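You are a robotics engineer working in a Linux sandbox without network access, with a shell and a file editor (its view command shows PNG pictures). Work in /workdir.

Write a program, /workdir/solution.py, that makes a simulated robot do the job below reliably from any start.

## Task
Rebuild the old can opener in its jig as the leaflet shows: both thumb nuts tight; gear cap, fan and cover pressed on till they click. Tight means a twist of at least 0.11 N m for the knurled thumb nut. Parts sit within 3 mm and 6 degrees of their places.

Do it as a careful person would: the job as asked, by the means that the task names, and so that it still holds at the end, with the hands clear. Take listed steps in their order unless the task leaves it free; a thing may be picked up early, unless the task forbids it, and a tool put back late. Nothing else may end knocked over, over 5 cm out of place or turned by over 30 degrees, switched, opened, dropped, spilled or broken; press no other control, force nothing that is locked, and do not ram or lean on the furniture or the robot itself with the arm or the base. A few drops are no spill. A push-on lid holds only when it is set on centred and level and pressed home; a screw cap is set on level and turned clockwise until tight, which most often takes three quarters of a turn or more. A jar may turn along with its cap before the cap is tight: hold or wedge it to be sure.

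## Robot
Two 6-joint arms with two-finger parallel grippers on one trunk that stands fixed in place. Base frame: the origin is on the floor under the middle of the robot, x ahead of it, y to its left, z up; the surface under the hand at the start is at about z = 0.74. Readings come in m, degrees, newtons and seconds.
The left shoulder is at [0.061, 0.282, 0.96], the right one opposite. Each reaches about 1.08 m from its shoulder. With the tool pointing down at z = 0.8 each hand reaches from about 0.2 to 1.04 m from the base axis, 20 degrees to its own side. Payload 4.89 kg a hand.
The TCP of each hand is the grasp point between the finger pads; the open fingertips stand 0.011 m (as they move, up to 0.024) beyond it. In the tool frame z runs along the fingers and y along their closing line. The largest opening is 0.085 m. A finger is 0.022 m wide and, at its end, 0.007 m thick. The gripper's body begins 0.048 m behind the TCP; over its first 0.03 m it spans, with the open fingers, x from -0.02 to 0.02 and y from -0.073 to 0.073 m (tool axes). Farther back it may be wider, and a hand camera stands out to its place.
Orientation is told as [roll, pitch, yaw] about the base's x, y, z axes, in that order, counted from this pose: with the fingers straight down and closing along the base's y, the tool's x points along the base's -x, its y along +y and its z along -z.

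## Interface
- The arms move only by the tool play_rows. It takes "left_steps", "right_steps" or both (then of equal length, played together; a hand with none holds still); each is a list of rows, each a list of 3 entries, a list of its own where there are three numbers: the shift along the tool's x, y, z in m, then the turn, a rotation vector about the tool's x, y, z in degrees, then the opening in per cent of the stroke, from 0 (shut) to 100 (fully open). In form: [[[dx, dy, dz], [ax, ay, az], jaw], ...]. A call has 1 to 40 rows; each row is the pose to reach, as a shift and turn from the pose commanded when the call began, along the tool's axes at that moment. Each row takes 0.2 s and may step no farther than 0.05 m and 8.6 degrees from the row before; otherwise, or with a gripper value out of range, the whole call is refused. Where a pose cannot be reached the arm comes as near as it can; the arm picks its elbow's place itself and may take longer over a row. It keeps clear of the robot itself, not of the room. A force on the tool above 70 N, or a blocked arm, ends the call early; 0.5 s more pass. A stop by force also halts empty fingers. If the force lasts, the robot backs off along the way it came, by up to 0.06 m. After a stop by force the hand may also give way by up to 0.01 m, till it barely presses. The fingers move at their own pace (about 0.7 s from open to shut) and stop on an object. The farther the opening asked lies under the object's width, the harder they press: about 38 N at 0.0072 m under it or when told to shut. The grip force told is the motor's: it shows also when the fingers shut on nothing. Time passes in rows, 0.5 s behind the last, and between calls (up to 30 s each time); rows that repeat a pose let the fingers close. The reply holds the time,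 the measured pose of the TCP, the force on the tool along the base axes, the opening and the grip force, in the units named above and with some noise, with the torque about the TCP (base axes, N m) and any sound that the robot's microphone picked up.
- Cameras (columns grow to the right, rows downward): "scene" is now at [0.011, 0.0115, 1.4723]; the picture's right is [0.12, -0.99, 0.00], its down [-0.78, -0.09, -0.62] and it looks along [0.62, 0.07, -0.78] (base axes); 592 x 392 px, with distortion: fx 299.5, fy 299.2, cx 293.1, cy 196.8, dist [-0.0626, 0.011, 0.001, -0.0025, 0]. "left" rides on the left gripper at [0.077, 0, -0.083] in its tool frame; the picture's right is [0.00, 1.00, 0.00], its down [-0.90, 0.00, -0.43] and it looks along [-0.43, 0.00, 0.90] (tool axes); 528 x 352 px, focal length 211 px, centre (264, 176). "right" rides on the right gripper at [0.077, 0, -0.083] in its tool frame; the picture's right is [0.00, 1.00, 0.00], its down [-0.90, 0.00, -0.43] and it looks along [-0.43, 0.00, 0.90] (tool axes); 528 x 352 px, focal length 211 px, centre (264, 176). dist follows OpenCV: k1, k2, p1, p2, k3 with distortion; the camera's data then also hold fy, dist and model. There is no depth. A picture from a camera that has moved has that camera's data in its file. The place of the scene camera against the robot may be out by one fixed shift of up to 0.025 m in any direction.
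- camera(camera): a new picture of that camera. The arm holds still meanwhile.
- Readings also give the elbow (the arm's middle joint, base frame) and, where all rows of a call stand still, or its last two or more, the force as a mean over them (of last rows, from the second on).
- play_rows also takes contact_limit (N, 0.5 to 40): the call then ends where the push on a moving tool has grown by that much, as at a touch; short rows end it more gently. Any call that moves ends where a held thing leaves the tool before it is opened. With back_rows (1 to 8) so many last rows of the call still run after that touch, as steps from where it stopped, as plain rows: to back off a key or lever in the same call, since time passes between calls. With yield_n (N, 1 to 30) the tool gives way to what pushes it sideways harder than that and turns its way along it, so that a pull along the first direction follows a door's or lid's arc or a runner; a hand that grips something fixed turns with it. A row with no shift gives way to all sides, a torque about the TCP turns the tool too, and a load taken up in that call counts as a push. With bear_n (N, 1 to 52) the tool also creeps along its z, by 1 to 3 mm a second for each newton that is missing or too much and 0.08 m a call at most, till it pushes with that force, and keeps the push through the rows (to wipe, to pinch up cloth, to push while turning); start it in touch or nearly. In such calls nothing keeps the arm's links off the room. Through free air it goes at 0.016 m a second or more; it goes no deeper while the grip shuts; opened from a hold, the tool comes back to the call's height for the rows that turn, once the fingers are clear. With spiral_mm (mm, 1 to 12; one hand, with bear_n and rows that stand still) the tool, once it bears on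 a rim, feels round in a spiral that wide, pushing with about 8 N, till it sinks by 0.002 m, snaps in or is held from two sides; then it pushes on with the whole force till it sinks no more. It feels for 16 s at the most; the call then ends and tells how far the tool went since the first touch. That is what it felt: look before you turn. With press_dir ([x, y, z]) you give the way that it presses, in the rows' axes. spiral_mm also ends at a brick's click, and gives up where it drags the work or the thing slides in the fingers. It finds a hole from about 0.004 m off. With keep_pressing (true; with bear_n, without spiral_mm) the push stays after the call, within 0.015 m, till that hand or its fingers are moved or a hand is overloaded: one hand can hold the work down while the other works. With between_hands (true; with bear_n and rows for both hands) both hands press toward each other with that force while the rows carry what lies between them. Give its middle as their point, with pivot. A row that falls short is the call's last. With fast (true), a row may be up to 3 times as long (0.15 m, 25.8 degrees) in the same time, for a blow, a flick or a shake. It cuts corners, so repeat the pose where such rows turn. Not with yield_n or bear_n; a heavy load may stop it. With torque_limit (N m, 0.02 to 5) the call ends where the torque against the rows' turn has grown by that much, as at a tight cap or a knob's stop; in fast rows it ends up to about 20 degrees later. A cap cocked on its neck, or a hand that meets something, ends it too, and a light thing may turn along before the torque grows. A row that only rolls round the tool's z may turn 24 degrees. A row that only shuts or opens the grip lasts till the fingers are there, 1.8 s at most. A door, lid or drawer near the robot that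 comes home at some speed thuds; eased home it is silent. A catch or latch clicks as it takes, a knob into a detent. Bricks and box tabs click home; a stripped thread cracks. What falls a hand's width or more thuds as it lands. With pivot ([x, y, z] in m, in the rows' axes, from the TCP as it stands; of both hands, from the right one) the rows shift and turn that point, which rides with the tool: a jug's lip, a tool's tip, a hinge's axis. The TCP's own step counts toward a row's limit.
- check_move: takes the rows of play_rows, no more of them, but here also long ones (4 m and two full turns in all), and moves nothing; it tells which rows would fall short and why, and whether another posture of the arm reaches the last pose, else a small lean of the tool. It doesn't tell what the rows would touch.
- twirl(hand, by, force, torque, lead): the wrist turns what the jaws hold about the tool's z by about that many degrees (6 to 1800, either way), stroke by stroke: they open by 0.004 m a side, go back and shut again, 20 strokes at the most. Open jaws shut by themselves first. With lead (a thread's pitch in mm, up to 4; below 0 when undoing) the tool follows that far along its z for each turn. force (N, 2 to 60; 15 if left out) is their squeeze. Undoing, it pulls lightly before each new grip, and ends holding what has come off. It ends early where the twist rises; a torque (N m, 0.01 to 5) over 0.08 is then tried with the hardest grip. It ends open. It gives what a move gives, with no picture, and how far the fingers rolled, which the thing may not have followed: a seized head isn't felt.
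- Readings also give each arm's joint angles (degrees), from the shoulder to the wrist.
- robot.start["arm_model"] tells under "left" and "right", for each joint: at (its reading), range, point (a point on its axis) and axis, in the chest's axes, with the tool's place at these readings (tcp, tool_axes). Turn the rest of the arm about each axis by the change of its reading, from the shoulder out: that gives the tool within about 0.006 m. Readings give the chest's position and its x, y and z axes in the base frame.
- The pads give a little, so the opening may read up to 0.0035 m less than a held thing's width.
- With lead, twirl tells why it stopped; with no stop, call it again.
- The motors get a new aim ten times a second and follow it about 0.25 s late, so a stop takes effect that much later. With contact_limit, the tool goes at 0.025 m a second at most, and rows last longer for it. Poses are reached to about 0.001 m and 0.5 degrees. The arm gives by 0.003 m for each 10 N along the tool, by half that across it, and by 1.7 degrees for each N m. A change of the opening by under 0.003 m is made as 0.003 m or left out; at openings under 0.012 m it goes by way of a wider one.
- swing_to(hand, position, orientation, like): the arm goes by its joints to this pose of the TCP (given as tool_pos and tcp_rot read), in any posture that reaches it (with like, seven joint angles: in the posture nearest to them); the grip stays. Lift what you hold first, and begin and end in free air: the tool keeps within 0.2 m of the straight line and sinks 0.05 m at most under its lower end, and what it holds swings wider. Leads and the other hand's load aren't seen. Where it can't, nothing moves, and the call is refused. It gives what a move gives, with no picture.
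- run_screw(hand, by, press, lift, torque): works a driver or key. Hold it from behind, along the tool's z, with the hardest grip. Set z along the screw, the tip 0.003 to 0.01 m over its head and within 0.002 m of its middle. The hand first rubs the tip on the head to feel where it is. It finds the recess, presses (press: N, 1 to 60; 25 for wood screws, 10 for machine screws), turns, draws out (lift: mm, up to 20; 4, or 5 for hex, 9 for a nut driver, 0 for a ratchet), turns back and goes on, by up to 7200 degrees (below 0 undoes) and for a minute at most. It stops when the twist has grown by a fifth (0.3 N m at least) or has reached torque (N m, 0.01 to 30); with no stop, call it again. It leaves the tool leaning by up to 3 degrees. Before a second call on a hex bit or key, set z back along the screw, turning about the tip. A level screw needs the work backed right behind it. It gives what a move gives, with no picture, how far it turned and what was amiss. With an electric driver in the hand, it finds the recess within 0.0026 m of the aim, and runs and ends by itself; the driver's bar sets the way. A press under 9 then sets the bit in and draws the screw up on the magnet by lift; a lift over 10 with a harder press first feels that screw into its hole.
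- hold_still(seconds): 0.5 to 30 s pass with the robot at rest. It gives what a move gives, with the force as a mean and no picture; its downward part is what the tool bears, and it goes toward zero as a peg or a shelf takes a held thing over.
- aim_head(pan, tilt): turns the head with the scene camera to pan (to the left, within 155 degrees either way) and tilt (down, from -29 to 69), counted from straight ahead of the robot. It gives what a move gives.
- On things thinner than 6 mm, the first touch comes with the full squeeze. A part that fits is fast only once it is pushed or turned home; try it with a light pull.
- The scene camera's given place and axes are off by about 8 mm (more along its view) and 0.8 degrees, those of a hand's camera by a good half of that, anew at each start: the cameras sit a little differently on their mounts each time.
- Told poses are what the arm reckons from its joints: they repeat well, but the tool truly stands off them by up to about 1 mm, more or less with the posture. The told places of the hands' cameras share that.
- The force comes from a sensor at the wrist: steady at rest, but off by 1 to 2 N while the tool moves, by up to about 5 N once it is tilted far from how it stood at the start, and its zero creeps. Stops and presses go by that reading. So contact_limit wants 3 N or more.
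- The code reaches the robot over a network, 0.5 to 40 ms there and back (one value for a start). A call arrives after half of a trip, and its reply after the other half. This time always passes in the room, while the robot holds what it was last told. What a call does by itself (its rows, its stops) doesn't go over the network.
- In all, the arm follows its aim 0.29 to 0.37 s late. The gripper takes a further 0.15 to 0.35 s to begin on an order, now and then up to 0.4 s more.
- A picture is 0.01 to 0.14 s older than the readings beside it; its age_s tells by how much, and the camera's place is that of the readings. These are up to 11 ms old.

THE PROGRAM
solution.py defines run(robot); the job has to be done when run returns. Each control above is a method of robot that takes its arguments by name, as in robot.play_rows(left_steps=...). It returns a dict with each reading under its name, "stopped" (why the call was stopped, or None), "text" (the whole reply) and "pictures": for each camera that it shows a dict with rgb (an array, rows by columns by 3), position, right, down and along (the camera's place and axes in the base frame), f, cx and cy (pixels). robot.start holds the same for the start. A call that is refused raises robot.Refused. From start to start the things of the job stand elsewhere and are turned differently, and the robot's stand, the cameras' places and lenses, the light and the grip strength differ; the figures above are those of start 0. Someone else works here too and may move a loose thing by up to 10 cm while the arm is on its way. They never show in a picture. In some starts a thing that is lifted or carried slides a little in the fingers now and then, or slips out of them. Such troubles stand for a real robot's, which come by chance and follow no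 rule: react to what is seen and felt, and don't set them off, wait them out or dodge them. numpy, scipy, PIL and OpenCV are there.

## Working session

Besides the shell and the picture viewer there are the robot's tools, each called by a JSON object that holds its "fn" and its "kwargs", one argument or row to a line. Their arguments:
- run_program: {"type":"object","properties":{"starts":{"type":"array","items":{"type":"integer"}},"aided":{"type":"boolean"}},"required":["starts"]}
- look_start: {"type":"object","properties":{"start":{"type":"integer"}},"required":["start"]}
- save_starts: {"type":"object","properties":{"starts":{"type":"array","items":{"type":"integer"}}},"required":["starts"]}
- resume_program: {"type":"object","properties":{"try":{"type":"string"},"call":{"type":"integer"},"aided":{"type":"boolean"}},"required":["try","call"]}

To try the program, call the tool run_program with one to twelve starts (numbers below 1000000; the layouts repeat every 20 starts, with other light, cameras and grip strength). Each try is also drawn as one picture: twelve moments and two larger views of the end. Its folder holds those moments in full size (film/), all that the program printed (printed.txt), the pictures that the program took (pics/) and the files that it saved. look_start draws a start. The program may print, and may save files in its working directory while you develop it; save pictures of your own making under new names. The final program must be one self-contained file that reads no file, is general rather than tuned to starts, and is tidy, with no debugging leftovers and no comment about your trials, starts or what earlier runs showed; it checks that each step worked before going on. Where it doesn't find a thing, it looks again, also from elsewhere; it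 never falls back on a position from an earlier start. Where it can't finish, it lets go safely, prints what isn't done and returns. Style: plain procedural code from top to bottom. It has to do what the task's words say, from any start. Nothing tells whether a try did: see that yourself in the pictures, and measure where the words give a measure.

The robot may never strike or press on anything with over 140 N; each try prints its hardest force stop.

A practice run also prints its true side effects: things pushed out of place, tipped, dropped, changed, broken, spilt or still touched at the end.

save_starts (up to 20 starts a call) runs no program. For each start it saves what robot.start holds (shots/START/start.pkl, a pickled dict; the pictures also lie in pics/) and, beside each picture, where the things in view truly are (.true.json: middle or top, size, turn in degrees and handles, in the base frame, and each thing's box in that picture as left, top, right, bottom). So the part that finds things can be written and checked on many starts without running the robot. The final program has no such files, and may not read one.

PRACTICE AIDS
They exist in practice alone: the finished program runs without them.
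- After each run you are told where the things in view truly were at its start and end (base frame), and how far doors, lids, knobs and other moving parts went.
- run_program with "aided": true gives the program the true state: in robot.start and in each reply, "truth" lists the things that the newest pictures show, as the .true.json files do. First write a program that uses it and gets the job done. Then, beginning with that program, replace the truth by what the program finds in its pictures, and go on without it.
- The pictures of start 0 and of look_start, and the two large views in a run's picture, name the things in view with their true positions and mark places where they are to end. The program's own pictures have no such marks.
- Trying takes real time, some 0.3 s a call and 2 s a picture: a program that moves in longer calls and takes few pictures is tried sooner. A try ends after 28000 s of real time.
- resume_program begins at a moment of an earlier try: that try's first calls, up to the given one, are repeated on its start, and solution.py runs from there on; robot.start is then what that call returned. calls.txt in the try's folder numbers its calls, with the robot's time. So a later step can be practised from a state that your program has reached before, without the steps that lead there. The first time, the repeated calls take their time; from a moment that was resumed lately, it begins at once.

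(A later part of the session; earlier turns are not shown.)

```bash
cd /workdir && cat src/10_head* src/20_shapes* src/30_geom*
```

```text
"""Rebuilds the old can opener in its jig, in the order of the leaflet.

Lengths are in millimetres and angles in degrees. A pose is a 4 x 4 matrix. Every part is described as a few
cylinders and boxes; these shapes serve to find it in the pictures, to measure it and to keep clear of it.
The housing's frame lies on the table under the rotor's boss, with x away from the robot and y to the left.
"""
import math

import cv2
import numpy as np
from scipy.ndimage import gaussian_filter, maximum_filter
from scipy.spatial.transform import Rotation

TABLE = 740.0
STROKE = 85.0
CLEARANCE = 125.0
DOWN = np.diag([-1.0, 1.0, -1.0, 1.0])


class Trouble(Exception):
    """A step did not go as planned."""


# ---------------------------------------------------------------- the kit and the bench

def cyl(r, z0, z1, x=0.0, y=0.0, bore=0.0):
    return dict(round=True, x=x, y=y, a=r, b=r, z0=z0, z1=z1, hole=bore)


def box(a, b, z0, z1, x=0.0, y=0.0, wall=0.0):
    """A box of half sizes a and b; with a wall it is an open frame."""
    return dict(round=False, x=x, y=y, a=a, b=b, z0=z0, z1=z1, hole=wall)


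def part(model, colour, mark, size, width, low, aside=0.0, belly=None, two_ended=False):
    """A kind of part, with its foot at the origin.

    It shows a patch of that colour and size around the point mark. The fingers close on it along its y, across that
    width, with their tips low above its foot and aside from its middle. If it has fallen over they take it by its
    belly, given as a height and a width. A two-ended part may go in either way up.
    """
    return dict(model=model, colour=colour, mark=np.array(mark, float), size=size, width=width, low=low, aside=aside,
                belly=belly or (low + 4, width), two_ended=two_ended, round=model[0]["round"])


def step(kind, x, y, entry, seat, rest=None, yaw=0, finish=None):
    """Where a part goes, with the heights of its foot as it meets its place, when home and where the hand leaves it."""
    return dict(kind=kind, x=x, y=y, yaw=yaw, entry=entry, seat=seat, rest=rest or seat, finish=finish)


PARTS = {
    "cover": part([box(117, 56, 0, 78), box(38, 13.1, 92, 94.3)]
                  + [box(1.65, 31.7, 78, 78, x=side * x) for side in (-1, 1) for x in range(60, 101, 10)],
                  "cream", (0, 0, 78), 100, width=26, low=80),
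    "holder": part([box(75.5, 20, 0, 20), cyl(4.3, 20, 20, x=48), cyl(3.9, 20, 47.7, x=-52), cyl(2.85, 20, 49.6, x=-4)],
                   "wood", (0, 0, 20), 50, width=40, low=2),
    "stator": part([box(21.7, 38, 0, 20, x=2.2), box(13.2, 34, 0, 20, x=37.1), box(15, 19, 0, 29.5, x=38),
                    cyl(14, 20, 20), cyl(3, 20, 20, y=30), cyl(3, 20, 20, y=-30)],
                   "copper", (38, 0, 29), 16, width=76, low=3, aside=8),
    "gear": part([cyl(31.7, 0, 8.4, bore=4), cyl(7.5, 8.4, 17.8, bore=4)],
                 "white", (0, 0, 9), 30, width=15.5, low=9.7, belly=(4.2, 62)),
    "idler": part([cyl(27.4, 12, 17.2), cyl(7.1, 17.2, 26, bore=3.1), cyl(7.5, 0, 12, bore=3.1)],
                  "red", (0, 0, 17), 27, width=14.5, low=18.3, belly=(14.6, 54)),
    "weight": part([box(10, 38, 0, 32)], "grey", (0, 0, 28), 26, width=76, low=20, belly=(16, 76), two_ended=True),
    "bridge": part([box(9, 38, 0, 8), cyl(4.5, 8, 8), cyl(3.05, 8, 8, y=30), cyl(3.05, 8, 8, y=-30)],
                   "white", (0, 0, 8), 26, width=76, low=1.5, two_ended=True),
    "fan": part([cyl(18.85, 0, 1.6), cyl(7, 11, 12)], "blue", (0, 0, 7), 18, width=38, low=1.5),
    "rotor": part([cyl(12.9, 38.8, 57), cyl(4, 57, 84), cyl(6.7, 18.6, 38.8), cyl(4, 0, 18.6)],
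                  "white", (0, 0, 55), 13, width=8, low=60, belly=(48, 26)),
    "switch": part([box(5, 14, 0, 20), box(2, 3, 20, 23)], "black", (0, 0, 16), 11, width=28, low=12, aside=7),
    "bush": part([cyl(9, 7.3, 15, bore=4.3), cyl(5.8, 0, 7.3, bore=4.3)], "bronze", (0, 0, 13), 9, width=18, low=8.5),
    "nut": part([cyl(8.7, 0, 10, bore=2.9)], "brass", (0, 0, 8), 9, width=18, low=3, belly=(5, 18), two_ended=True),
    "spacer": part([cyl(6, 0, 20, bore=2.8)], "brass", (0, 0, 16), 7, width=12, low=11, two_ended=True),
    "cap": part([cyl(7.8, 0, 9.7), cyl(3.9, 0, 0)], "black", (0, 0, 8), 8, width=16, low=2),
    "shaft": part([cyl(3.9, 0, 43.7)], "steel", (0, 0, 25), 8, width=8, low=24, two_ended=True),
    "pin": part([cyl(2.85, 0, 45.6)], "black", (0, 0, 25), 8, width=6, low=24, two_ended=True)}
SLENDER = ("shaft", "pin", "rotor")

STEPS = [
    step("bush", 0, 72, 24.2, 17), step("bush", 0, 0, 24.2, 17),
    step("shaft", 0, 72, 32, 16), step("pin", 0, 33, 31.7, 16),
    step("gear", 0, 72, 61, 32),
    step("cap", 0, 72, 61, 54, 55.3, finish="press"), step("idler", 0, 33, 63, 31.7),
    step("rotor", 0, 0, 32, 16),
    step("spacer", 30, 0, 96, 34, 44), step("spacer", -30, 0, 96, 34, 44),
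    step("stator", 0, 0, 100, 54, yaw=-90),
    step("bridge", 0, 0, 100, 74, yaw=-90),
    step("nut", 30, 0, 96, 82, 86, finish="screw"), step("nut", -30, 0, 96, 82, 86, finish="screw"),
    step("fan", 0, 0, 101, 91, 94, finish="press"),
    step("switch", 0, -70, 24.7, 16, yaw=-90), step("weight", 0, -96.8, 26.8, 16, yaw=-90),
    step("cover", 0, 0, 37, 30, 31.5, yaw=-90, finish="press")]

# Against the green mat, as logarithms: red over green, blue over green and brightness; then how far each may be off.
COLOURS = {
    "cream": (0.11, 0.07, 0.40, 0.06, 0.08, 0.20), "white": (0.10, 0.17, 0.45, 0.07, 0.07, 0.20),
    "steel": (0.10, 0.17, 0.10, 0.07, 0.07, 0.45), "grey": (0.09, 0.20, -0.15, 0.07, 0.07, 0.25),
    "black": (0.10, 0.17, -0.75, 0.08, 0.09, 0.35), "wood": (0.45, -0.03, -0.35, 0.13, 0.10, 0.35),
    "red": (0.90, 0.00, -0.25, 0.20, 0.15, 0.40), "blue": (-0.30, 0.45, -0.05, 0.20, 0.20, 0.50),
    "copper": (0.55, -0.45, -0.10, 0.18, 0.30, 0.45), "bronze": (0.42, -0.35, -0.15, 0.15, 0.20, 0.50),
    "brass": (0.22, -0.50, -0.10, 0.12, 0.28, 0.50)}

FITTINGS = [
    cyl(10.75, 17, 24.2, y=72, bore=6.2), cyl(10.75, 17, 24.2, bore=6.2), cyl(6.8, 17, 31.7, y=33, bore=3.15),
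    cyl(6.5, 17, 35, x=30), cyl(6.5, 17, 35, x=-30), cyl(2.5, 35, 95.7, x=30), cyl(2.5, 35, 95.7, x=-30),
    box(15.9, 2.95, 17, 54.9, y=-39), box(17.65, 8.75, 17, 24.7, y=-70, wall=3.1),
    box(41.7, 13.65, 17, 26.8, y=-96.8, wall=3)]
HOUSING = FITTINGS + [box(49.5, 111.45, 36.8, 36.8), box(55.9, 118.3, 30, 30)]

# What the arms keep clear of, in the housing's frame.
JIG = [box(71, 138, 0, 14), box(56, 118, 0, 17), box(45, 7, 0, 60, y=127), box(94, 12, 0, 6)] + [
    s for side in (-1, 1) for s in (box(3.5, 118, 0, 37, x=side * 53), box(56, 3.5, 0, 37, y=side * 115),
                                    box(7, 92, 0, 28, x=side * 63), box(30, 8, 0, 28, y=side * 127))]
LEAFLET = [box(120, 205, 0, 40 * (k + 1), x=336 + 20.4 * k, y=-162) for k in range(7)]
TAP_KIT = [cyl(19, 0, 27, x=90, y=-461), cyl(18, 0, 20, x=-58, y=-494), cyl(18, 0, 20, x=10, y=-493),
           box(190, 200, 0, 45, x=85, y=-713), box(190, 200, 0, 120, x=85, y=-780)]
WALLS = [box(900, 50, 0, 900, y=640), box(50, 900, 0, 900, x=490)]


# ---------------------------------------------------------------- geometry

def pose(x=0.0, y=0.0, z=0.0, yaw=0.0):
    return shifted([x, y, z], [0, 0, yaw])


def shifted(shift, turn=(0, 0, 0)):
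    T = np.eye(4)
    T[:3, :3] = Rotation.from_rotvec(turn, degrees=True).as_matrix()
    T[:3, 3] = shift
    return T


def inv(T):
    return np.linalg.inv(T)


def apply(T, points):
    return np.asarray(points, float) @ T[:3, :3].T + T[:3, 3]


def yaw_of(T):
    return math.degrees(math.atan2(-T[0, 1], T[1, 1]))


def lean_of(T):
    """How far a tool is turned about its closing line from straight down; positive lifts its camera."""
    return math.degrees(math.atan2(T[2, 0], -T[2, 2]))


def tool(x, y, z, yaw=0.0, lean=0.0):
    return pose(x, y, z, yaw) @ DOWN @ shifted([0, 0, 0], [0, lean, 0])


def raised(T, by):
    return shifted([0, 0, by]) @ T


def turned(T, yaws):
    """Pose T, turned about the upright through its origin by each of the angles."""
    return [pose(*T[:3, 3], yaw) @ shifted(-T[:3, 3]) @ T for yaw in yaws]


def turn_of(T):
    return Rotation.from_matrix(T[:3, :3]).as_rotvec(degrees=True)


def wrap(angle, period=360.0):
    return (angle + period / 2) % period - period / 2


def tip_depth(width):
    """How far the fingertips stand beyond the TCP; they swing on an arc as they shut."""
    return math.sqrt(57.5 ** 2 - (width / 2 - 5.65) ** 2) - 33.0


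def spread(half, step):
    n = int(np.clip(2 * half / step, 2, 30))
    return ((np.arange(n) + 0.5) / n * 2 - 1) * half


def edge_points(model, eye, step=2.0):
    """Points on the edges of a model as seen from eye, and the edges' directions there."""
    points, ways = [], []

    def add(x, y, z, way):
        p = np.stack(np.broadcast_arrays(x + s["x"], y + s["y"], z), -1)
        points.append(p)
        ways.append(np.broadcast_to(way, p.shape))

    for s in model:
        solid = bool(s["z1"] > s["z0"])
        z = (s["z0"] + s["z1"]) / 2 + spread((s["z1"] - s["z0"]) / 2, step)
        rims = [(0.0, s["z1"])] + [(0.0, s["z0"])] * solid
        if s["round"]:
            for inset, height in rims + [(s["a"] - s["hole"], height) for _, height in rims if s["hole"]]:
                r = s["a"] - inset
                t = np.linspace(0, 2 * np.pi, 4 * int(np.clip(1.6 * r / step, 4, 15)), endpoint=False)
                add(r * np.cos(t), r * np.sin(t), height, np.c_[-np.sin(t), np.cos(t), 0 * t])
            dx, dy = eye[0] - s["x"], eye[1] - s["y"]
            for side in (-1, 1) * solid:
                t = math.atan2(dy, dx) + side * math.acos(s["a"] / max(s["a"], math.hypot(dx, dy)))
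                add(s["a"] * math.cos(t), s["a"] * math.sin(t), z, [0, 0, 1.0])
        else:
            for inset, height in rims + [(s["hole"], s["z1"])] * bool(s["hole"]):
                a, b = s["a"] - inset, s["b"] - inset
                for side in (-1, 1):
                    add(spread(0.92 * a, step), side * b, height, [1.0, 0, 0])
                    add(side * a, spread(0.92 * b, step), height, [0, 1.0, 0])
            for i, j in [(-1, -1), (-1, 1), (1, -1), (1, 1)] * solid:
                add(i * s["a"], j * s["b"], z, [0, 0, 1.0])
    return np.vstack(points), np.vstack(ways)


def hull(model):
    """Points all over a model's edges."""
    return edge_points(model, (0, 0, 0), 6.0)[0]


def hidden(model, points, eye, skin=0.12):
    """Which of the points the model hides from eye."""
    points, d = points.T.copy(), (eye - points).T.copy()
    d[abs(d) < 1e-9] = 1e-9
    out = np.zeros(points.shape[1], bool)
    for s in model:
        if s["z1"] <= s["z0"]:
            continue
        q = points - [[s["x"]], [s["y"]], [(s["z0"] + s["z1"]) / 2]]
        half = np.array([[s["a"]], [s["b"]], [(s["z1"] - s["z0"]) / 2]]) - skin
        middle, span = -q / d, abs(half / d)
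        t0, t1 = (middle - span).max(0, initial=0), (middle + span).min(0, initial=1)
        if s["round"]:
            a, b = (d[:2] ** 2).sum(0), (d[:2] * q[:2]).sum(0)
            root = np.sqrt(np.maximum(b * b - a * ((q[:2] ** 2).sum(0) - half[0] ** 2), 0))
            t0, t1 = np.maximum(t0, (-b - root) / a), np.minimum(t1, (-b + root) / a)
        hit = t1 > t0
        if s["hole"] and not s["round"]:
            inner = half[:2] - s["hole"] + 2 * skin
            hit &= ~np.all([(abs(q + d * t)[:2] < inner).all(0) for t in (t0, t1)], 0)
        out |= hit
    return out
```

```bash
cd /workdir && cat src/35_room* src/40_arm*
```

```text
def gripper_points(width):
    """Points on the underside of the gripper and its camera, in the tool frame."""
    tip, inner = tip_depth(width), width / 2
    outline = [(inner, tip, 11), (inner + 7, tip, 11), (inner + 13.5, tip - 6, 11), (inner + 33, tip - 47, 14),
               (max(inner + 33, 68), -70, 14)]
    points = []
    for a, b in zip(outline, outline[1:]):
        for y, z, half in np.linspace(a, b, 5):
            points += [(x, side * y, z) for x in np.linspace(-half, half, 5) for side in (-1, 1)]
    points += [(x, side * (inner + y), tip - 44) for x in (-20, 20) for y in (0, 7, 14) for side in (-1, 1)]
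    points += [(x, y, -48) for x in (-20, 0, 20) for y in range(-30, 31, 15)]
    points += [(x, y, -66) for x in range(-56, 105, 16) for y in range(-32, 33, 16)]
    points += [(x, y, -130) for x in (-60, 0, 60, 104) for y in (-60, 0, 60)]
    return np.array(points, float)


def gap(points, things):
    """For each row of points its least distance from the things, which are taken as solid down to the table."""
    least = np.full(points.shape[:-1], 99.0)
    for thing in things:
        p = apply(inv(thing["T"]), points)
        for s in thing["model"]:
            x, y = abs(p[..., 0] - s["x"]), abs(p[..., 1] - s["y"])
            if s["round"]:
                aside = np.hypot(x, y) - s["a"]
            else:
                x, y = x - s["a"], y - s["b"]
                aside = np.hypot(np.maximum(x, 0), np.maximum(y, 0)) + np.minimum(np.maximum(x, y), 0)
            above = p[..., 2] - s["z1"]
            outside = np.hypot(np.maximum(aside, 0), np.maximum(above, 0))
            least = np.minimum(least, outside + np.minimum(np.maximum(aside, above), 0))
    return least.min(-1)


def seat_of(bench, task, height=None):
    """The pose of a step's part when it is home, or with its foot at another height."""
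    return bench["housing"] @ pose(task["x"], task["y"], height or task["seat"], task["yaw"])


def built_shapes(bench):
    """The shapes of the parts that are in, in the housing's frame."""
    shapes = []
    for task in bench["done"]:
        for s in PARTS[task["kind"]]["model"]:
            x, y, z = apply(pose(task["x"], task["y"], task["seat"], task["yaw"]), [s["x"], s["y"], 0])
            a, b = (s["b"], s["a"]) if task["yaw"] else (s["a"], s["b"])
            shapes.append(dict(s, x=x, y=y, a=a, b=b, z0=s["z0"] + z, z1=s["z1"] + z))
    return shapes


def loose_things(bench, but=None):
    return [thing for thing in bench["things"] if thing["sure"] and thing is not but]


def work(bench):
    """The jig and the housing with all that is in it."""
    return dict(T=bench["housing"], model=JIG + FITTINGS + built_shapes(bench))


def obstacles(bench, but=None):
    return [work(bench), dict(T=bench["housing"], model=LEAFLET + TAP_KIT + WALLS)] + loose_things(bench, but)


def wrist_joints(hand, T):
    """Where the wrist's joints are with the tool at T, or None if that is beyond the arm's reach or roll."""
    centre = T[:3, 3] - 242 * T[:3, 2]
    dx, dy, _ = centre - hand["shoulder"]
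    azimuth = math.atan2(dy, dx) + hand["side"] * math.asin(134 / max(134, math.hypot(dx, dy)))
    normal = np.array([-math.sin(azimuth), math.cos(azimuth), 0])
    forward = np.cross(T[:3, 2], normal)
    middle = centre - 100 * forward / np.linalg.norm(forward)
    first = middle + hand["side"] * 127 * normal
    roll = math.degrees(math.atan2(forward @ T[:3, 1], -forward @ T[:3, 0]))
    if 190 < np.linalg.norm(first - hand["shoulder"]) < 800 and first[0] > 170 and abs(roll) < 160:
        return np.array([centre, middle, first])
    return None


def arm_fits(hand, poses, things):
    """For each pose of the tool, whether the arm reaches it and stays off the table and the things."""
    joints = [wrist_joints(hand, T) for T in poses]
    joints = np.array([np.zeros((3, 3)) if j is None else j for j in joints])
    return (joints[..., 2].min(1) > TABLE + 72) & (gap(joints, things) > 68)


# ---------------------------------------------------------------- moving

def note(hand, reply):
    """Keeps the readings of a reply."""
    name = hand["name"]
    T = np.eye(4)
    T[:3, :3] = Rotation.from_euler("xyz", reply[name + "_tcp_rot"], degrees=True).as_matrix()
    T[:3, 3] = np.array(reply[name + "_tool_pos"]) * 1000
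    hand.update(pose=T @ DOWN, width=reply[name + "_width"] * 1000, twist=reply[name + "_moment"][2],
                stopped=reply["stopped"] or "", clicked=hand["clicked"] or "snap" in str(reply.get("heard")))


def new_hand(robot, name):
    start = robot.start
    shoulder = (np.array(start["chest position"]) + start["arm_model"][name]["point"][0]) * 1000
    hand = dict(robot=robot, name=name, side=1 if name == "left" else -1, shoulder=shoulder, jaw=STROKE, load=None,
                clicked=False, mat=None, first_views=None)
    note(hand, start)
    hand["mount"] = inv(hand["pose"]) @ camera_pose(start["pictures"][name])
    return hand


def play(hand, rows, jaws=None, **options):
    """Plays poses that are given in the tool's present frame."""
    jaws = jaws or [hand["jaw"]] * len(rows)
    steps = [[(T[:3, 3] / 1000).tolist(), turn_of(T).tolist(), jaw / STROKE * 100] for T, jaw in zip(rows, jaws)]
    try:
        note(hand, hand["robot"].play_rows(**{hand["name"] + "_steps": steps}, **options))
    except hand["robot"].Refused as refusal:
        raise Trouble(f"a move was refused: {refusal}") from refusal
    hand["jaw"] = jaws[-1]
    load = hand["load"]
    if load and ("left the tool" in hand["stopped"] or hand["width"] < load["width"] - 5):
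        raise Trouble(f"the {load['kind']} slipped out of the fingers")


def line(A, B, pace, turn_pace=8.0):
    """Even steps from pose A to pose B."""
    turn = turn_of(inv(A) @ B)
    n = max(1, math.ceil(np.linalg.norm(B[:3, 3] - A[:3, 3]) / pace), math.ceil(np.linalg.norm(turn) / turn_pace))
    rows = [A @ shifted([0, 0, 0], turn * k / n) for k in range(1, n + 1)]
    for k, T in enumerate(rows, 1):
        T[:3, 3] += (B[:3, 3] - A[:3, 3]) * k / n
    return rows


def go(hand, *targets, pace=45.0, **options):
    """Goes straight through the target poses and rests at the last."""
    rows = [hand["pose"]]
    for target in targets:
        rows += line(rows[-1], target, pace)
    start, rows = rows[0], rows[1:] + rows[-1:] * 2
    for k in range(0, len(rows), 40):
        play(hand, [inv(start) @ T for T in rows[k:k + 40]], **options)
        if hand["stopped"] and "contact_limit" in options:
            return
        if hand["stopped"]:
            raise Trouble(f"the {hand['name']} arm was {hand['stopped']}")
        start = rows[min(k + 39, len(rows) - 1)]


def settle(hand, target):
    """Takes out what is left between the tool and the target; the arm only moves by whole millimetres."""
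    for _ in range(3):
        miss = target[:3, 3] - hand["pose"][:3, 3]
        if abs(miss[:2]).max() < 0.55 and abs(turn_of(inv(hand["pose"]) @ target)).max() < 0.35:
            return
        go(hand, shifted(np.round(miss) - miss) @ target)


def sink(hand, depth):
    """Lowers the tool by up to depth, slowly at both ends, till it touches something."""
    depths = [0.0]
    while depths[-1] < depth and len(depths) < 40:
        depths.append(min(depth, depths[-1] + (4.0 if 7 < depths[-1] < depth - 11 else 1.2)))
    play(hand, [shifted(-hand["pose"][2, :3] * d) for d in depths[1:] + depths[-1:]], contact_limit=4)


def set_jaw(hand, width):
    hand["jaw"] = float(np.clip(width, 0, STROKE))
    play(hand, [np.eye(4)] * 2)


def hand_points(hand):
    """Points on the gripper and on what it holds, in the tool frame."""
    points, load = gripper_points(min(hand["jaw"], hand["width"])), hand["load"]
    return np.vstack([points, apply(load["held"], hull(load["model"]))]) if load else points


def aloft(bench, hand, T):
    """The pose over T at which the hand passes above all things, drawn toward the jig as far as the arm needs."""
    T = raised(T, max(0.0, TABLE + CLEARANCE - apply(T, hand_points(hand))[:, 2].min()))
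    inward = np.append(bench["housing"][:2, 3] - T[:2, 3], 0)
    poses = [shifted(inward * k) @ T for k in np.linspace(0, 1, 50)]
    return poses[np.argmax(arm_fits(hand, poses, [dict(T=bench["housing"], model=WALLS)]))]


def rise(bench, hand):
    """The way straight up from where the hand is, slow at first."""
    top = aloft(bench, hand, hand["pose"])
    return [raised(hand["pose"], by) for by in (3, 8, 15, 25, 40) if hand["pose"][2, 3] + by < top[2, 3]] + [top, top]


def travel(bench, hand, target):
    """Goes up, across and down to the target. It turns on the way across, away from the leaflet."""
    way, top = rise(bench, hand), aloft(bench, hand, target)
    A, B = (shifted([min(0.0, bench["housing"][0, 3] + 130 - T[0, 3]), 0, 0]) @ T for T in (way[-1], top))
    middle = tool(*(A[:3, 3] + B[:3, 3]) / 2, (yaw_of(A) + yaw_of(B)) / 2, (lean_of(A) + lean_of(B)) / 2)
    go(hand, *way, A, aloft(bench, hand, middle), B, top, *[target] * int(target[2, 3] < top[2, 3]))


def park(bench, hand):
    target = tool(480, bench["housing"][1, 3] + 330 * hand["side"], TABLE + 280)
    if np.linalg.norm(hand["pose"][:3, 3] - target[:3, 3]) > 20:
        travel(bench, hand, target)


def take_turn(bench, hand):
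    """Gets the other hand out of the way."""
    for other in bench["hands"]:
        if other is not hand:
            park(bench, other)
```

```bash
cd /workdir && cat src/50_eye* src/55_cal*
```

```text
# ---------------------------------------------------------------- pictures

def camera_pose(picture):
    T = np.eye(4)
    T[:3, :3] = Rotation.from_matrix(np.stack([picture[k] for k in ("right", "down", "along")], 1)).as_matrix()
    T[:3, 3] = np.array(picture["position"]) * 1000
    return T


def make_view(picture, T, tool_pose=None, width=STROKE):
    """A picture with its camera's pose T, and for each pixel the way and the sharpness of the edge through it."""
    image = cv2.GaussianBlur(picture["rgb"].astype(np.float32), (0, 0), 0.6)
    soft = cv2.GaussianBlur(np.sqrt(image), (0, 0), 0.8)
    gx, gy = (cv2.Sobel(soft, cv2.CV_32F, k, 1 - k, scale=0.125) for k in (1, 0))
    edges = np.stack([(gx * gx).sum(2), 2 * (gx * gy).sum(2), (gy * gy).sum(2)], -1)
    return dict(T=T, tool=tool_pose, width=width, image=image, edges=edges / (edges[..., :1] + edges[..., 2:] + 0.04),
                f=np.array([picture["f"], picture.get("fy", picture["f"])]), dist=picture.get("dist"),
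                centre=np.array([picture["cx"], picture["cy"]]) - 0.5, screens=[])


def look(hand):
    picture = hand["robot"].camera(camera=hand["name"])["pictures"][hand["name"]]
    return dict(make_view(picture, hand["pose"] @ hand["mount"], hand["pose"], hand["width"]), mat=hand["mat"])


def pixels(view, points):
    """Where points of the base frame lie in a picture."""
    p = apply(inv(view["T"]), points)
    q = p[..., :2] / np.maximum(p[..., 2:], 1.0)
    if view["dist"] is not None:
        k1, k2, p1, p2, _ = view["dist"]
        r2 = (q ** 2).sum(-1, keepdims=True)
        q = q * (1 + k1 * r2 + k2 * r2 ** 2 + 2 * (q @ [p2, p1])[..., None]) + r2 * [p2, p1]
    return q * view["f"] + view["centre"]


def in_sight(view, points, margin=1.0):
    """Which points lie inside the picture and are not behind the gripper or one of the view's screens."""
    uv = pixels(view, points)
    seen = (uv > 2).all(1) & (uv < np.array(view["image"].shape[1::-1]) - 3).all(1)
    tip, inner = tip_depth(view["width"]), view["width"] / 2
    gripper = [box(20, 120, -130, -45)] + [s for side in (-1, 1) for s in (
        box(11, 7, -30, tip, y=side * (inner + 7)), box(20, 30, -50, tip - 38, y=side * (inner + 28)),
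        box(12, 10, -50, tip - 22, y=side * (inner + 12)))]
    for thing in [dict(T=view["tool"], model=gripper)] + view["screens"]:
        back = inv(thing["T"])
        seen[seen] = ~hidden(thing["model"], apply(back, points[seen]), apply(back, view["T"][:3, 3]), -margin)
    return seen


def sample(image, uv):
    flat = uv.reshape(-1, 2).astype(np.float32)
    grid = np.resize(flat, (len(flat) // 1000 + 1, 1000, 2)) if len(flat) else np.zeros((1, 1000, 2), np.float32)
    out = cv2.remap(image, grid[..., 0], grid[..., 1], cv2.INTER_CUBIC, borderMode=cv2.BORDER_REPLICATE)
    return out.reshape(-1, *image.shape[2:])[:len(flat)].reshape(*uv.shape[:-1], *image.shape[2:])


def visible_edges(view, model, T, step=2.0):
    """The model's edge points in sight, with their pixels and the edges' normals in the picture."""
    eye = apply(inv(T), view["T"][:3, 3])
    points, ways = edge_points(model, eye, step)
    world = apply(T, points)
    uv = pixels(view, world)
    along = pixels(view, apply(T, points + 0.1 * ways)) - uv
    length = np.linalg.norm(along, axis=1)
    keep = in_sight(view, world) & ~hidden(model, points, eye)
    keep &= length * np.linalg.norm(eye - points, axis=1) > 0.02 * view["f"][0]
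    return points[keep], uv[keep], along[keep, ::-1] * [-1, 1] / length[keep, None]


def match_edges(view, model, T, reach):
    """For each edge point, the picture's edge within reach pixels across it, and a weight for its contrast."""
    points, uv, normal = visible_edges(view, model, T)
    s = np.arange(-reach - 1, reach + 1.01, 0.25)
    across = uv[:, None] + normal[:, None] * s[:, None]
    profile = sum(sample(view["image"], across + k * normal[:, None, ::-1] * [1, -1]) for k in (-1, 0, 1)) / 3
    slope, s = np.linalg.norm(profile[:, 4:] - profile[:, :-4], axis=2), s[3:-3]
    left, middle, right = slope[:, :-2], slope[:, 1:-1], slope[:, 2:]
    merit = np.sqrt(middle) * (middle >= left) * (middle > right) * np.exp(-0.5 * (s / (0.6 * reach)) ** 2)
    best = np.arange(len(uv)), merit.argmax(1)
    a, b, c = left[best], middle[best], right[best]
    offset = s[best[1]] + 0.25 * np.clip((a - c) / (2 * (a - 2 * b + c) - 1e-9), -0.5, 0.5)
    return points, uv + normal * offset[:, None], normal, np.clip((b - 5) / 25, 0, 1) * (merit[best] > 0)


def misfit(view, T, matches):
    points, found, normal, _ = matches
    return ((pixels(view, apply(T, points)) - found) * normal).sum(1)


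def closeness(views, model, T):
    """For each of the model's edge points in sight, from 0 to 1, how truly it lies on an edge of the picture."""
    matches = [match_edges(view, model, T, 1.5) for view in views]
    return np.concatenate([np.sqrt(m[3]) * np.exp(-misfit(view, T, m) ** 2) for view, m in zip(views, matches)])


def fit(views, model, T, free, reaches=(3, 2, 1.5, 1.2), frame=None):
    """Moves pose T till the model's edges lie on those of the pictures.

    free tells by how much each of the three shifts and turns may be off, where 0 holds it fixed. They are taken along
    the base's axes through T's origin, or in the given frame.
    """
    frame = shifted(T[:3, 3]) if frame is None else frame
    free, local = np.array(free, float), inv(frame) @ T
    axes = np.diag(free)[free > 0]
    x = np.zeros(len(axes))

    def at(x):
        return frame @ shifted(*np.split(x @ axes, 2)) @ local

    for reach in reaches:
        matches = [match_edges(view, model, at(x), reach) for view in views]
        contrast = np.concatenate([m[3] for m in matches])

        def errors(x):
            return np.concatenate([misfit(view, at(x), m) for view, m in zip(views, matches)])

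        for _ in range(3):
            r = errors(x)
            J = np.stack([errors(x + 1e-3 * e) - r for e in np.eye(len(x))], 1) * 1e3
            w = contrast / (1 + (r / (0.35 * reach)) ** 2)
            x = x - np.linalg.solve(J.T @ (J * w[:, None]) + np.eye(len(x)), J.T @ (w * r) + x)
    return at(x)


def lattice(span, pitch, rises=(0.0,)):
    """Level shifts of up to span, on one or more heights."""
    steps = np.arange(-span, span + 0.01, pitch)
    return np.stack(np.meshgrid(steps, steps, rises), -1).reshape(-1, 3)


def seek(views, model, poses, shifts=np.zeros((1, 3)), step=3.0):
    """Of the poses and their shifts, the one at which the model's edges best meet the pictures', and its score."""
    best, best_score = poses[0], 0.0
    for T in poses:
        scores, count = np.zeros(len(shifts)), 0
        for view in views:
            points, _, n = visible_edges(view, model, T, step)
            uv = np.rint(pixels(view, apply(T, points) + shifts[:, None])).astype(int)
            u, v = np.moveaxis(np.clip(uv, 0, np.array(view["image"].shape[1::-1]) - 1), -1, 0)
            wanted = np.c_[n[:, 0] ** 2 - 0.3, n.prod(1), n[:, 1] ** 2 - 0.3] / 0.7
            scores += np.einsum("spk,pk->s", view["edges"][v, u], wanted)
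            count += len(points)
        scores /= count + 5
        if scores.max() > best_score:
            best, best_score = shifted(shifts[scores.argmax()]) @ T, scores.max()
    return best, best_score


def calibrate(hand, views, housing):
    """Finds how the hand's camera truly sits, and the housing's pose, from several pictures of the housing."""
    scale = np.array([4, 4, 4, 0.5, 0.5, 0.5, 10, 10, 3.0])
    x = np.zeros(9)

    def at(x):
        v = x * scale
        for view in views:
            view["T"] = view["tool"] @ hand["mount"] @ shifted(v[:3], v[3:6])
        return housing @ pose(v[6], v[7], 0, v[8])

    def errors(x):
        T = at(x)
        return np.concatenate([misfit(view, T, m) for view, m in zip(views, matches)])

    for span, reach in ((12, 1.5), (3, 1.5), (0, 1.5), (0, 1.2)):
        T = at(x)
        matches = []
        for view in views:
            own = T
            if span:
                ray = (view["T"][:3, 3] - T[:3, 3]) / (view["T"][2, 3] - T[2, 3])
                poses = [shifted(ray * dz) @ T for dz in np.linspace(-1.25, 1.25, 11) * span]
                own = seek([view], HOUSING, poses, lattice(span, span / 8), 5)[0]
                own = fit([view], HOUSING, own, (2, 2, 2, 1, 1, 1), (2.5, 2, 1.5))
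            matches.append(match_edges(view, HOUSING, own, reach))
        contrast = np.concatenate([m[3] for m in matches])
        for k in range(4):
            r = errors(x)
            J = np.stack([errors(x + 1e-3 * e) - r for e in np.eye(9)], 1) * 1e3
            w = contrast / (1 + (r / (0.35 * reach + span / (k + 1) ** 2)) ** 2)
            x = x - np.linalg.solve(J.T @ (J * w[:, None]) + np.eye(9), J.T @ (w * r) + x)
    found, residual = at(x), float(np.median(abs(errors(x)[contrast > 0.3])))
    hand["mount"] = inv(views[0]["tool"]) @ views[0]["T"]
    return found, residual
```

```bash
cd /workdir && cat src/60_find*
```

```text
# ---------------------------------------------------------------- finding the parts

def mat_colour(views, housing):
    points = apply(housing, [(x, side * y, 0) for x in range(-90, 200, 10) for y in range(160, 350, 10)
                             for side in (-1, 1)])
    return np.median(np.vstack([sample(v["image"], pixels(v, points[in_sight(v, points)])) for v in views]), 0)


def likeness(view, colour):
    """How well each pixel matches a colour."""
    red, green, blue = np.moveaxis(np.log((view["image"] + 8) / (view["mat"] + 8)), -1, 0)
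    tint = np.stack([red - green, blue - green, (red + green + blue) / 3], -1)
    off = (tint - COLOURS[colour][:3]) / COLOURS[colour][3:]
    return np.exp(-0.5 * (off ** 2).sum(-1)).astype(np.float32)


def change(view, earlier):
    """How much each pixel differs from an earlier picture that was taken from the same place."""
    now, then = np.log(view["image"] + 12), np.log(earlier["image"] + 12)
    now -= np.median((now - then).reshape(-1, 3), 0)
    near = np.ones((3, 3), np.uint8)
    beyond = np.maximum(now - cv2.dilate(then, near), cv2.erode(then, near) - now).max(2)
    return np.clip(beyond / 0.12 - 0.2, 0, 1)


def occupied(bench):
    """The things among which no part that is looked for can be."""
    return [dict(T=bench["housing"], model=built_shapes(bench) + LEAFLET + TAP_KIT)] + loose_things(bench)


def spots(bench, views, hints, size, heights):
    """The places where the hints of several pictures agree best on a patch of that size, at one of the heights."""
    x, y = np.meshgrid(np.arange(-330, 420, 3.0), np.arange(-540, 570, 3.0))
    found = []
    for height in heights:
        grid = apply(bench["housing"], np.stack([x, y, np.full(x.shape, height)], -1))
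        votes, weights = np.zeros(x.shape), np.full(x.shape, 0.2)
        for view, hint in zip(views, hints):
            distance = np.linalg.norm(grid - view["T"][:3, 3], axis=2)
            seen = distance < 520
            seen[seen] = in_sight(view, grid[seen], 3.0)
            weight = (300 / distance[seen]) ** 2
            votes[seen] += weight * sample(hint, pixels(view, grid[seen]))
            weights[seen] += weight
        votes = (votes / weights) ** 2
        patch = gaussian_filter(votes, 0.18 * size) - gaussian_filter(votes, 0.36 * size)
        peaks = (patch == maximum_filter(patch, 5)) & (patch > 0.0005)
        peaks[peaks] = gap(grid[peaks][:, None], occupied(bench)) > 1.0
        found += zip(patch[peaks], grid[peaks])
    best = []
    for _, spot in sorted(found, key=lambda f: -f[0]):
        if len(best) < 60 and all(np.linalg.norm((spot - other)[:2]) > 15 for other in best):
            best.append(spot)
    return best


def colour_share(views, kind, T):
    """How much of the part's outline in the pictures is filled with its colour."""
    shares = []
    for view in views:
        uv = visible_edges(view, PARTS[kind]["model"], T)[1]
        inside = np.zeros(view["image"].shape[:2], np.uint8)
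        if len(uv) > 2:
            cv2.fillConvexPoly(inside, cv2.convexHull(np.rint(uv).astype(np.int32)), 1)
        shares.append(cv2.mean(likeness(view, PARTS[kind]["colour"]), inside)[0])
    return float(np.mean(shares))


def new_thing(kind, T, sure=True):
    return dict(kind=kind, model=PARTS[kind]["model"], T=T, sure=sure)


def core_points(kind, T):
    """Points well inside a part, to tell whether it would run into another."""
    points = hull(PARTS[kind]["model"][:1])
    return apply(T, points.mean(0) + np.vstack([0.6 * (points - points.mean(0)), np.zeros(3)]))


def standing(bench, views, kind, spot):
    """A part that stands on the table with its mark near the spot, and how well it fits the pictures; or None."""
    spec = PARTS[kind]
    size, model = spec["size"], spec["model"]
    views = [v for v in views if in_sight(v, spot[None], 4.0)[0]]
    views = sorted(views, key=lambda v: np.linalg.norm(v["T"][:3, 3] - spot))[:4]
    if len(views) < (2 if size < 60 else 1):
        return None
    yaws = [0] if spec["round"] else np.arange(0, 360 if kind in ("stator", "holder") else 180, min(9, 300 / size))
    poses = [pose(*spot[:2], TABLE, yaw) @ pose(-spec["mark"][0]) for yaw in yaws]
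    T = seek(views[:3], model, poses, lattice(3 + 0.6 * size, 1 + size / 40), 2 + size / 10)[0]
    rises = (0, 3) if gap(T[None, :3, 3], [work(bench)]) < 6 else (0,)
    T = seek(views, model, turned(T, [0] if spec["round"] else (-2, 0, 2)), lattice(2 + size / 10, 1.0, rises))[0]
    T = fit(views, model, T, (3, 3, 0, 0, 0, 0 if spec["round"] else 3), (2.5, 1.5))
    score = seek(views, model, [T], step=2.0)[1]
    return dict(new_thing(kind, T), merit=score + 0.5 * colour_share(views, kind, T)) if score > 0.55 else None


def take_stock(bench, views):
    """Finds the parts on the table, the large ones first. Those that are not seen are noted as unsure."""
    wanted = [task["kind"] for task in STEPS] + ["holder"]
    fixed = dict(T=bench["housing"], model=[box(66, 133, 0, 100)] + LEAFLET + TAP_KIT)
    screens = [dict(T=bench["housing"], model=[box(56, 134, 0, 36)] + LEAFLET + TAP_KIT)]
    views = [dict(view, screens=screens) for view in views]
    for group in (["cover"], ["holder"], ["stator"], ["gear"], ["idler"], ["weight"], ["bridge"], ["fan"], ["rotor"],
                  ["switch", "cap"], ["bush", "nut", "spacer"]):
        guesses = []
        for kind in group:
            spec = PARTS[kind]
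            hints = [likeness(view, spec["colour"]) for view in views]
            free = [spot for spot in spots(bench, views, hints, spec["size"], spec["mark"][2:])
                    if gap(np.array([[*spot[:2], TABLE]]), [fixed] + bench["things"]) > 0]
            count = 16 if spec["round"] else 8 if spec["size"] < 60 else 2
            guesses += [standing(bench, views, kind, spot) for spot in free[:count]]
        for thing in sorted(filter(None, guesses), key=lambda t: -t["merit"]):
            kind = thing["kind"]
            if kind in wanted and gap(core_points(kind, thing["T"]), [fixed] + bench["things"]) > 0:
                wanted.remove(kind)
                bench["things"].append(thing)
                screens += [thing] * (PARTS[kind]["size"] > 20)
    for holder in [thing for thing in bench["things"] if thing["kind"] == "holder"]:
        holder["model"], (shaft, pin) = holder["model"][:1], holder["model"][2:]
        for kind, shape in (("shaft", shaft), ("pin", pin)):
            wanted.remove(kind)
            bench["things"].append(new_thing(kind, holder["T"] @ pose(shape["x"], 0, 4)))
    bench["things"] += [new_thing(kind, bench["housing"] @ pose(-150), False) for kind in wanted if kind != "holder"]


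def resting(bench, views, kind, spot):
    """A part that rests near the spot in any way, on the table or on other things; or None."""
    spec = PARTS[kind]
    model, points = spec["model"], hull(spec["model"])
    tilts = {"cover": [0], "stator": [0], "gear": [0, 160, 180], "fan": [0, 180], "idler": [0, 30, 150],
             "bush": [0, 66, 90, 180], "rotor": [0, 80, 90, 100]}.get(kind, [0, 90] + [180] * (not spec["two_ended"]))
    length = np.ptp(points, axis=0).max()
    around = spot + lattice(12, 4)
    floor = np.arange(0, 100, 3.0)
    things = obstacles(bench)
    rises = [h for h in floor if h == 0 or gap(np.c_[around[:, :2], np.full(len(around), TABLE + h - 4)], things) < 0]
    shifts = lattice(min(8 + length / 3, 60), max(1.5, length / 60), rises)
    guesses = []
    for tilt in tilts:
        T = shifted([0, 0, 0], [0, tilt, 0]) @ shifted(-spec["mark"])
        T = pose(*spot[:2], TABLE - apply(T, points)[:, 2].min()) @ T
        whole = 180 if spec["two_ended"] or kind in ("cover", "switch") and tilt != 90 else 360
        yaws = [0] if spec["round"] and tilt % 180 == 0 else np.arange(0, whole, np.clip(330 / length, 3, 15))
        poses = [pose(*spot[:2], 0, yaw) @ pose(*-spot[:2]) @ T for yaw in yaws]
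        T = seek(views, model, poses, shifts, 2 + length / 20)[0]
        T = levelled(kind, fit(views, model, T, (2, 2, 2, 3, 3, 3), frame=shifted(apply(T, spec["mark"]))))
        guesses.append(fit(views, model, T, (2, 2, 0, 0, 0, 3), (1.5, 1.2), shifted(apply(T, spec["mark"]))))
    T = max(guesses, key=lambda T: (closeness(views, model, T) - 0.3).sum())
    score = seek(views, model, [T], step=2.0)[1]
    alone = gap(apply(T, spec["mark"])[None], occupied(bench)) > 0
    return new_thing(kind, T) if alone and score > 0.55 and colour_share(views, kind, T) > 0.04 else None


def levelled(kind, T):
    """A measured pose with its y axis level, and squarely on the table where it is nearly so."""
    spec = PARTS[kind]
    axis, mark = T[:3, 2], apply(T, spec["mark"])
    tilt = math.degrees(math.acos(np.clip(axis[2], -1, 1)))
    if abs(wrap(tilt, 90)) < (3 if kind == "rotor" and tilt > 45 else 8):
        tilt -= wrap(tilt, 90)
    yaw = math.degrees(math.atan2(axis[1], axis[0])) if spec["round"] or 45 < tilt < 135 else yaw_of(T)
    T = pose(*mark, yaw) @ shifted([0, 0, 0], [0, tilt, 0]) @ shifted(-spec["mark"])
    above = apply(T, hull(spec["model"]))[:, 2].min() - TABLE
    return raised(T, -above) if above < 2.5 else T


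# ---------------------------------------------------------------- looking about

def guess_housing(view):
    """Where the scene camera sees something of the housing's colour and size in front of the robot."""
    x, y = np.meshgrid(np.arange(450, 900, 4.0), np.arange(-300, 400, 4.0), indexing="ij")
    top = sample(view["image"], pixels(view, np.stack([x, y, np.full(x.shape, TABLE + 30)], -1)))
    inner = np.zeros((35, 67), np.float32)
    inner[4:-4, 5:-5] = 1
    match = cv2.filter2D(top @ np.float32([1, 1, -1.3]), -1, inner / inner.sum() - (1 - inner) / (1 - inner).sum())
    best = np.argmax(match * (x < 800) * (y < 250))
    return pose(x.flat[best], y.flat[best], TABLE)


def survey(bench, hand, aside=0.0):
    """Pictures of the hand's half of the bench."""
    take_turn(bench, hand)
    hand["jaw"] = STROKE
    views = []
    for x, y, lean in ((120, 100, 0), (120, 100, -20), (120, 280, -20), (120, 300, 0), (-40, 300, 0), (-40, 100, 0),
                       (-200, 100, 0), (-200, 300, 0)):
        T = pose(*bench["origin"]) @ tool(x + aside, (y + aside) * hand["side"], TABLE + 200, 0, lean)
        if views:
            go(hand, aloft(bench, hand, T))
        else:
            travel(bench, hand, T)
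        views.append(look(hand))
    return views


def get_bearings(bench, hand):
    """Finds the housing with the hand's camera, calibrates that camera on it and surveys the hand's half."""
    take_turn(bench, hand)
    for x, y in ((0, 0), (-60, 0), (0, 90), (0, -90)):
        guess = bench["housing"] @ pose(x, y)
        travel(bench, hand, guess @ tool(20, 0, 170))
        views = [look(hand)]
        T, score = seek(views, HOUSING, turned(guess, (-4, -2, 0, 2, 4)), lattice(64, 2), 6)
        if score > 0.4:
            break
    else:
        raise Trouble("the housing is not to be seen")
    bench["housing"] = fit(views, HOUSING, T, (9, 9, 0, 0, 0, 3))
    bench["origin"] = bench["housing"][:2, 3]
    for x, y, z, yaw in ((35, 0, 125, 0), (25, 35, 135, 60), (25, -35, 135, -60)):
        go(hand, pose(*bench["origin"]) @ tool(x, y, TABLE + z, yaw))
        views.append(look(hand))
    wide = survey(bench, hand)
    bench["housing"], residual = calibrate(hand, views + [wide[k] for k in (0, 5, 6)], bench["housing"])
    if residual > 0.8:
        raise Trouble(f"the {hand['name']} camera cannot be calibrated")
    for view in wide:
        view["T"] = view["tool"] @ hand["mount"]
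    hand["mat"] = mat_colour(views + wide, bench["housing"])
    hand["first_views"] = [dict(view, mat=hand["mat"]) for view in wide]


def measure_housing(bench, view):
    """Follows the housing, which has some play in its jig."""
    model = HOUSING + built_shapes(bench)
    T, score = seek([view], model, turned(bench["housing"], (-1, 0, 1)), lattice(4, 0.5), 4)
    if score > 0.3:
        bench["housing"] = fit([view], model, T, (1, 1, 0, 0, 0, 1), (2, 1.5, 1.2))


def hands_by_side(bench, point):
    return sorted(bench["hands"], key=lambda hand: -hand["side"] * (point[1] - bench["housing"][1, 3]))


def inspect(bench, kind, spot):
    """Looks at a spot from three sides; the part of that kind that rests there, or None."""
    hand = hands_by_side(bench, spot)[0]
    take_turn(bench, hand)
    hand["jaw"] = STROKE
    screens = [work(bench)] + loose_things(bench)
    views = []
    for yaw in (-65, 0, 65):
        over = pose(min(spot[0], bench["housing"][0, 3] + 180), spot[1], spot[2], yaw) @ tool(10, 0, 70)
        travel(bench, hand, aloft(bench, hand, over))
        views.append(dict(look(hand), screens=screens))
    return resting(bench, views, kind, spot)


def search(bench, lost):
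    """Finds a part again: where it was last, then wherever the bench has changed, then from other viewpoints."""
    kind = lost["kind"]
    spec, last = PARTS[kind], apply(lost["T"], PARTS[kind]["mark"])
    thing = inspect(bench, kind, last)
    for aside, hand in [(aside, hand) for aside in (0.0, -45.0) for hand in hands_by_side(bench, last)]:
        if thing:
            break
        views = survey(bench, hand, aside)
        hints = [likeness(view, spec["colour"]) for view in views]
        if not aside:
            hints = [(0.3 + 0.7 * hint) * change(view, first)
                     for hint, view, first in zip(hints, views, hand["first_views"])]
        screens = [dict(T=bench["housing"], model=LEAFLET + TAP_KIT)]
        views = [dict(view, screens=screens) for view in views]
        for spot in spots(bench, views, hints, spec["size"], (5, 13, 22, 32, 44, 58, 78))[:4]:
            thing = thing or inspect(bench, kind, spot)
    if thing:
        lost.update(thing)
    return bool(thing)
```

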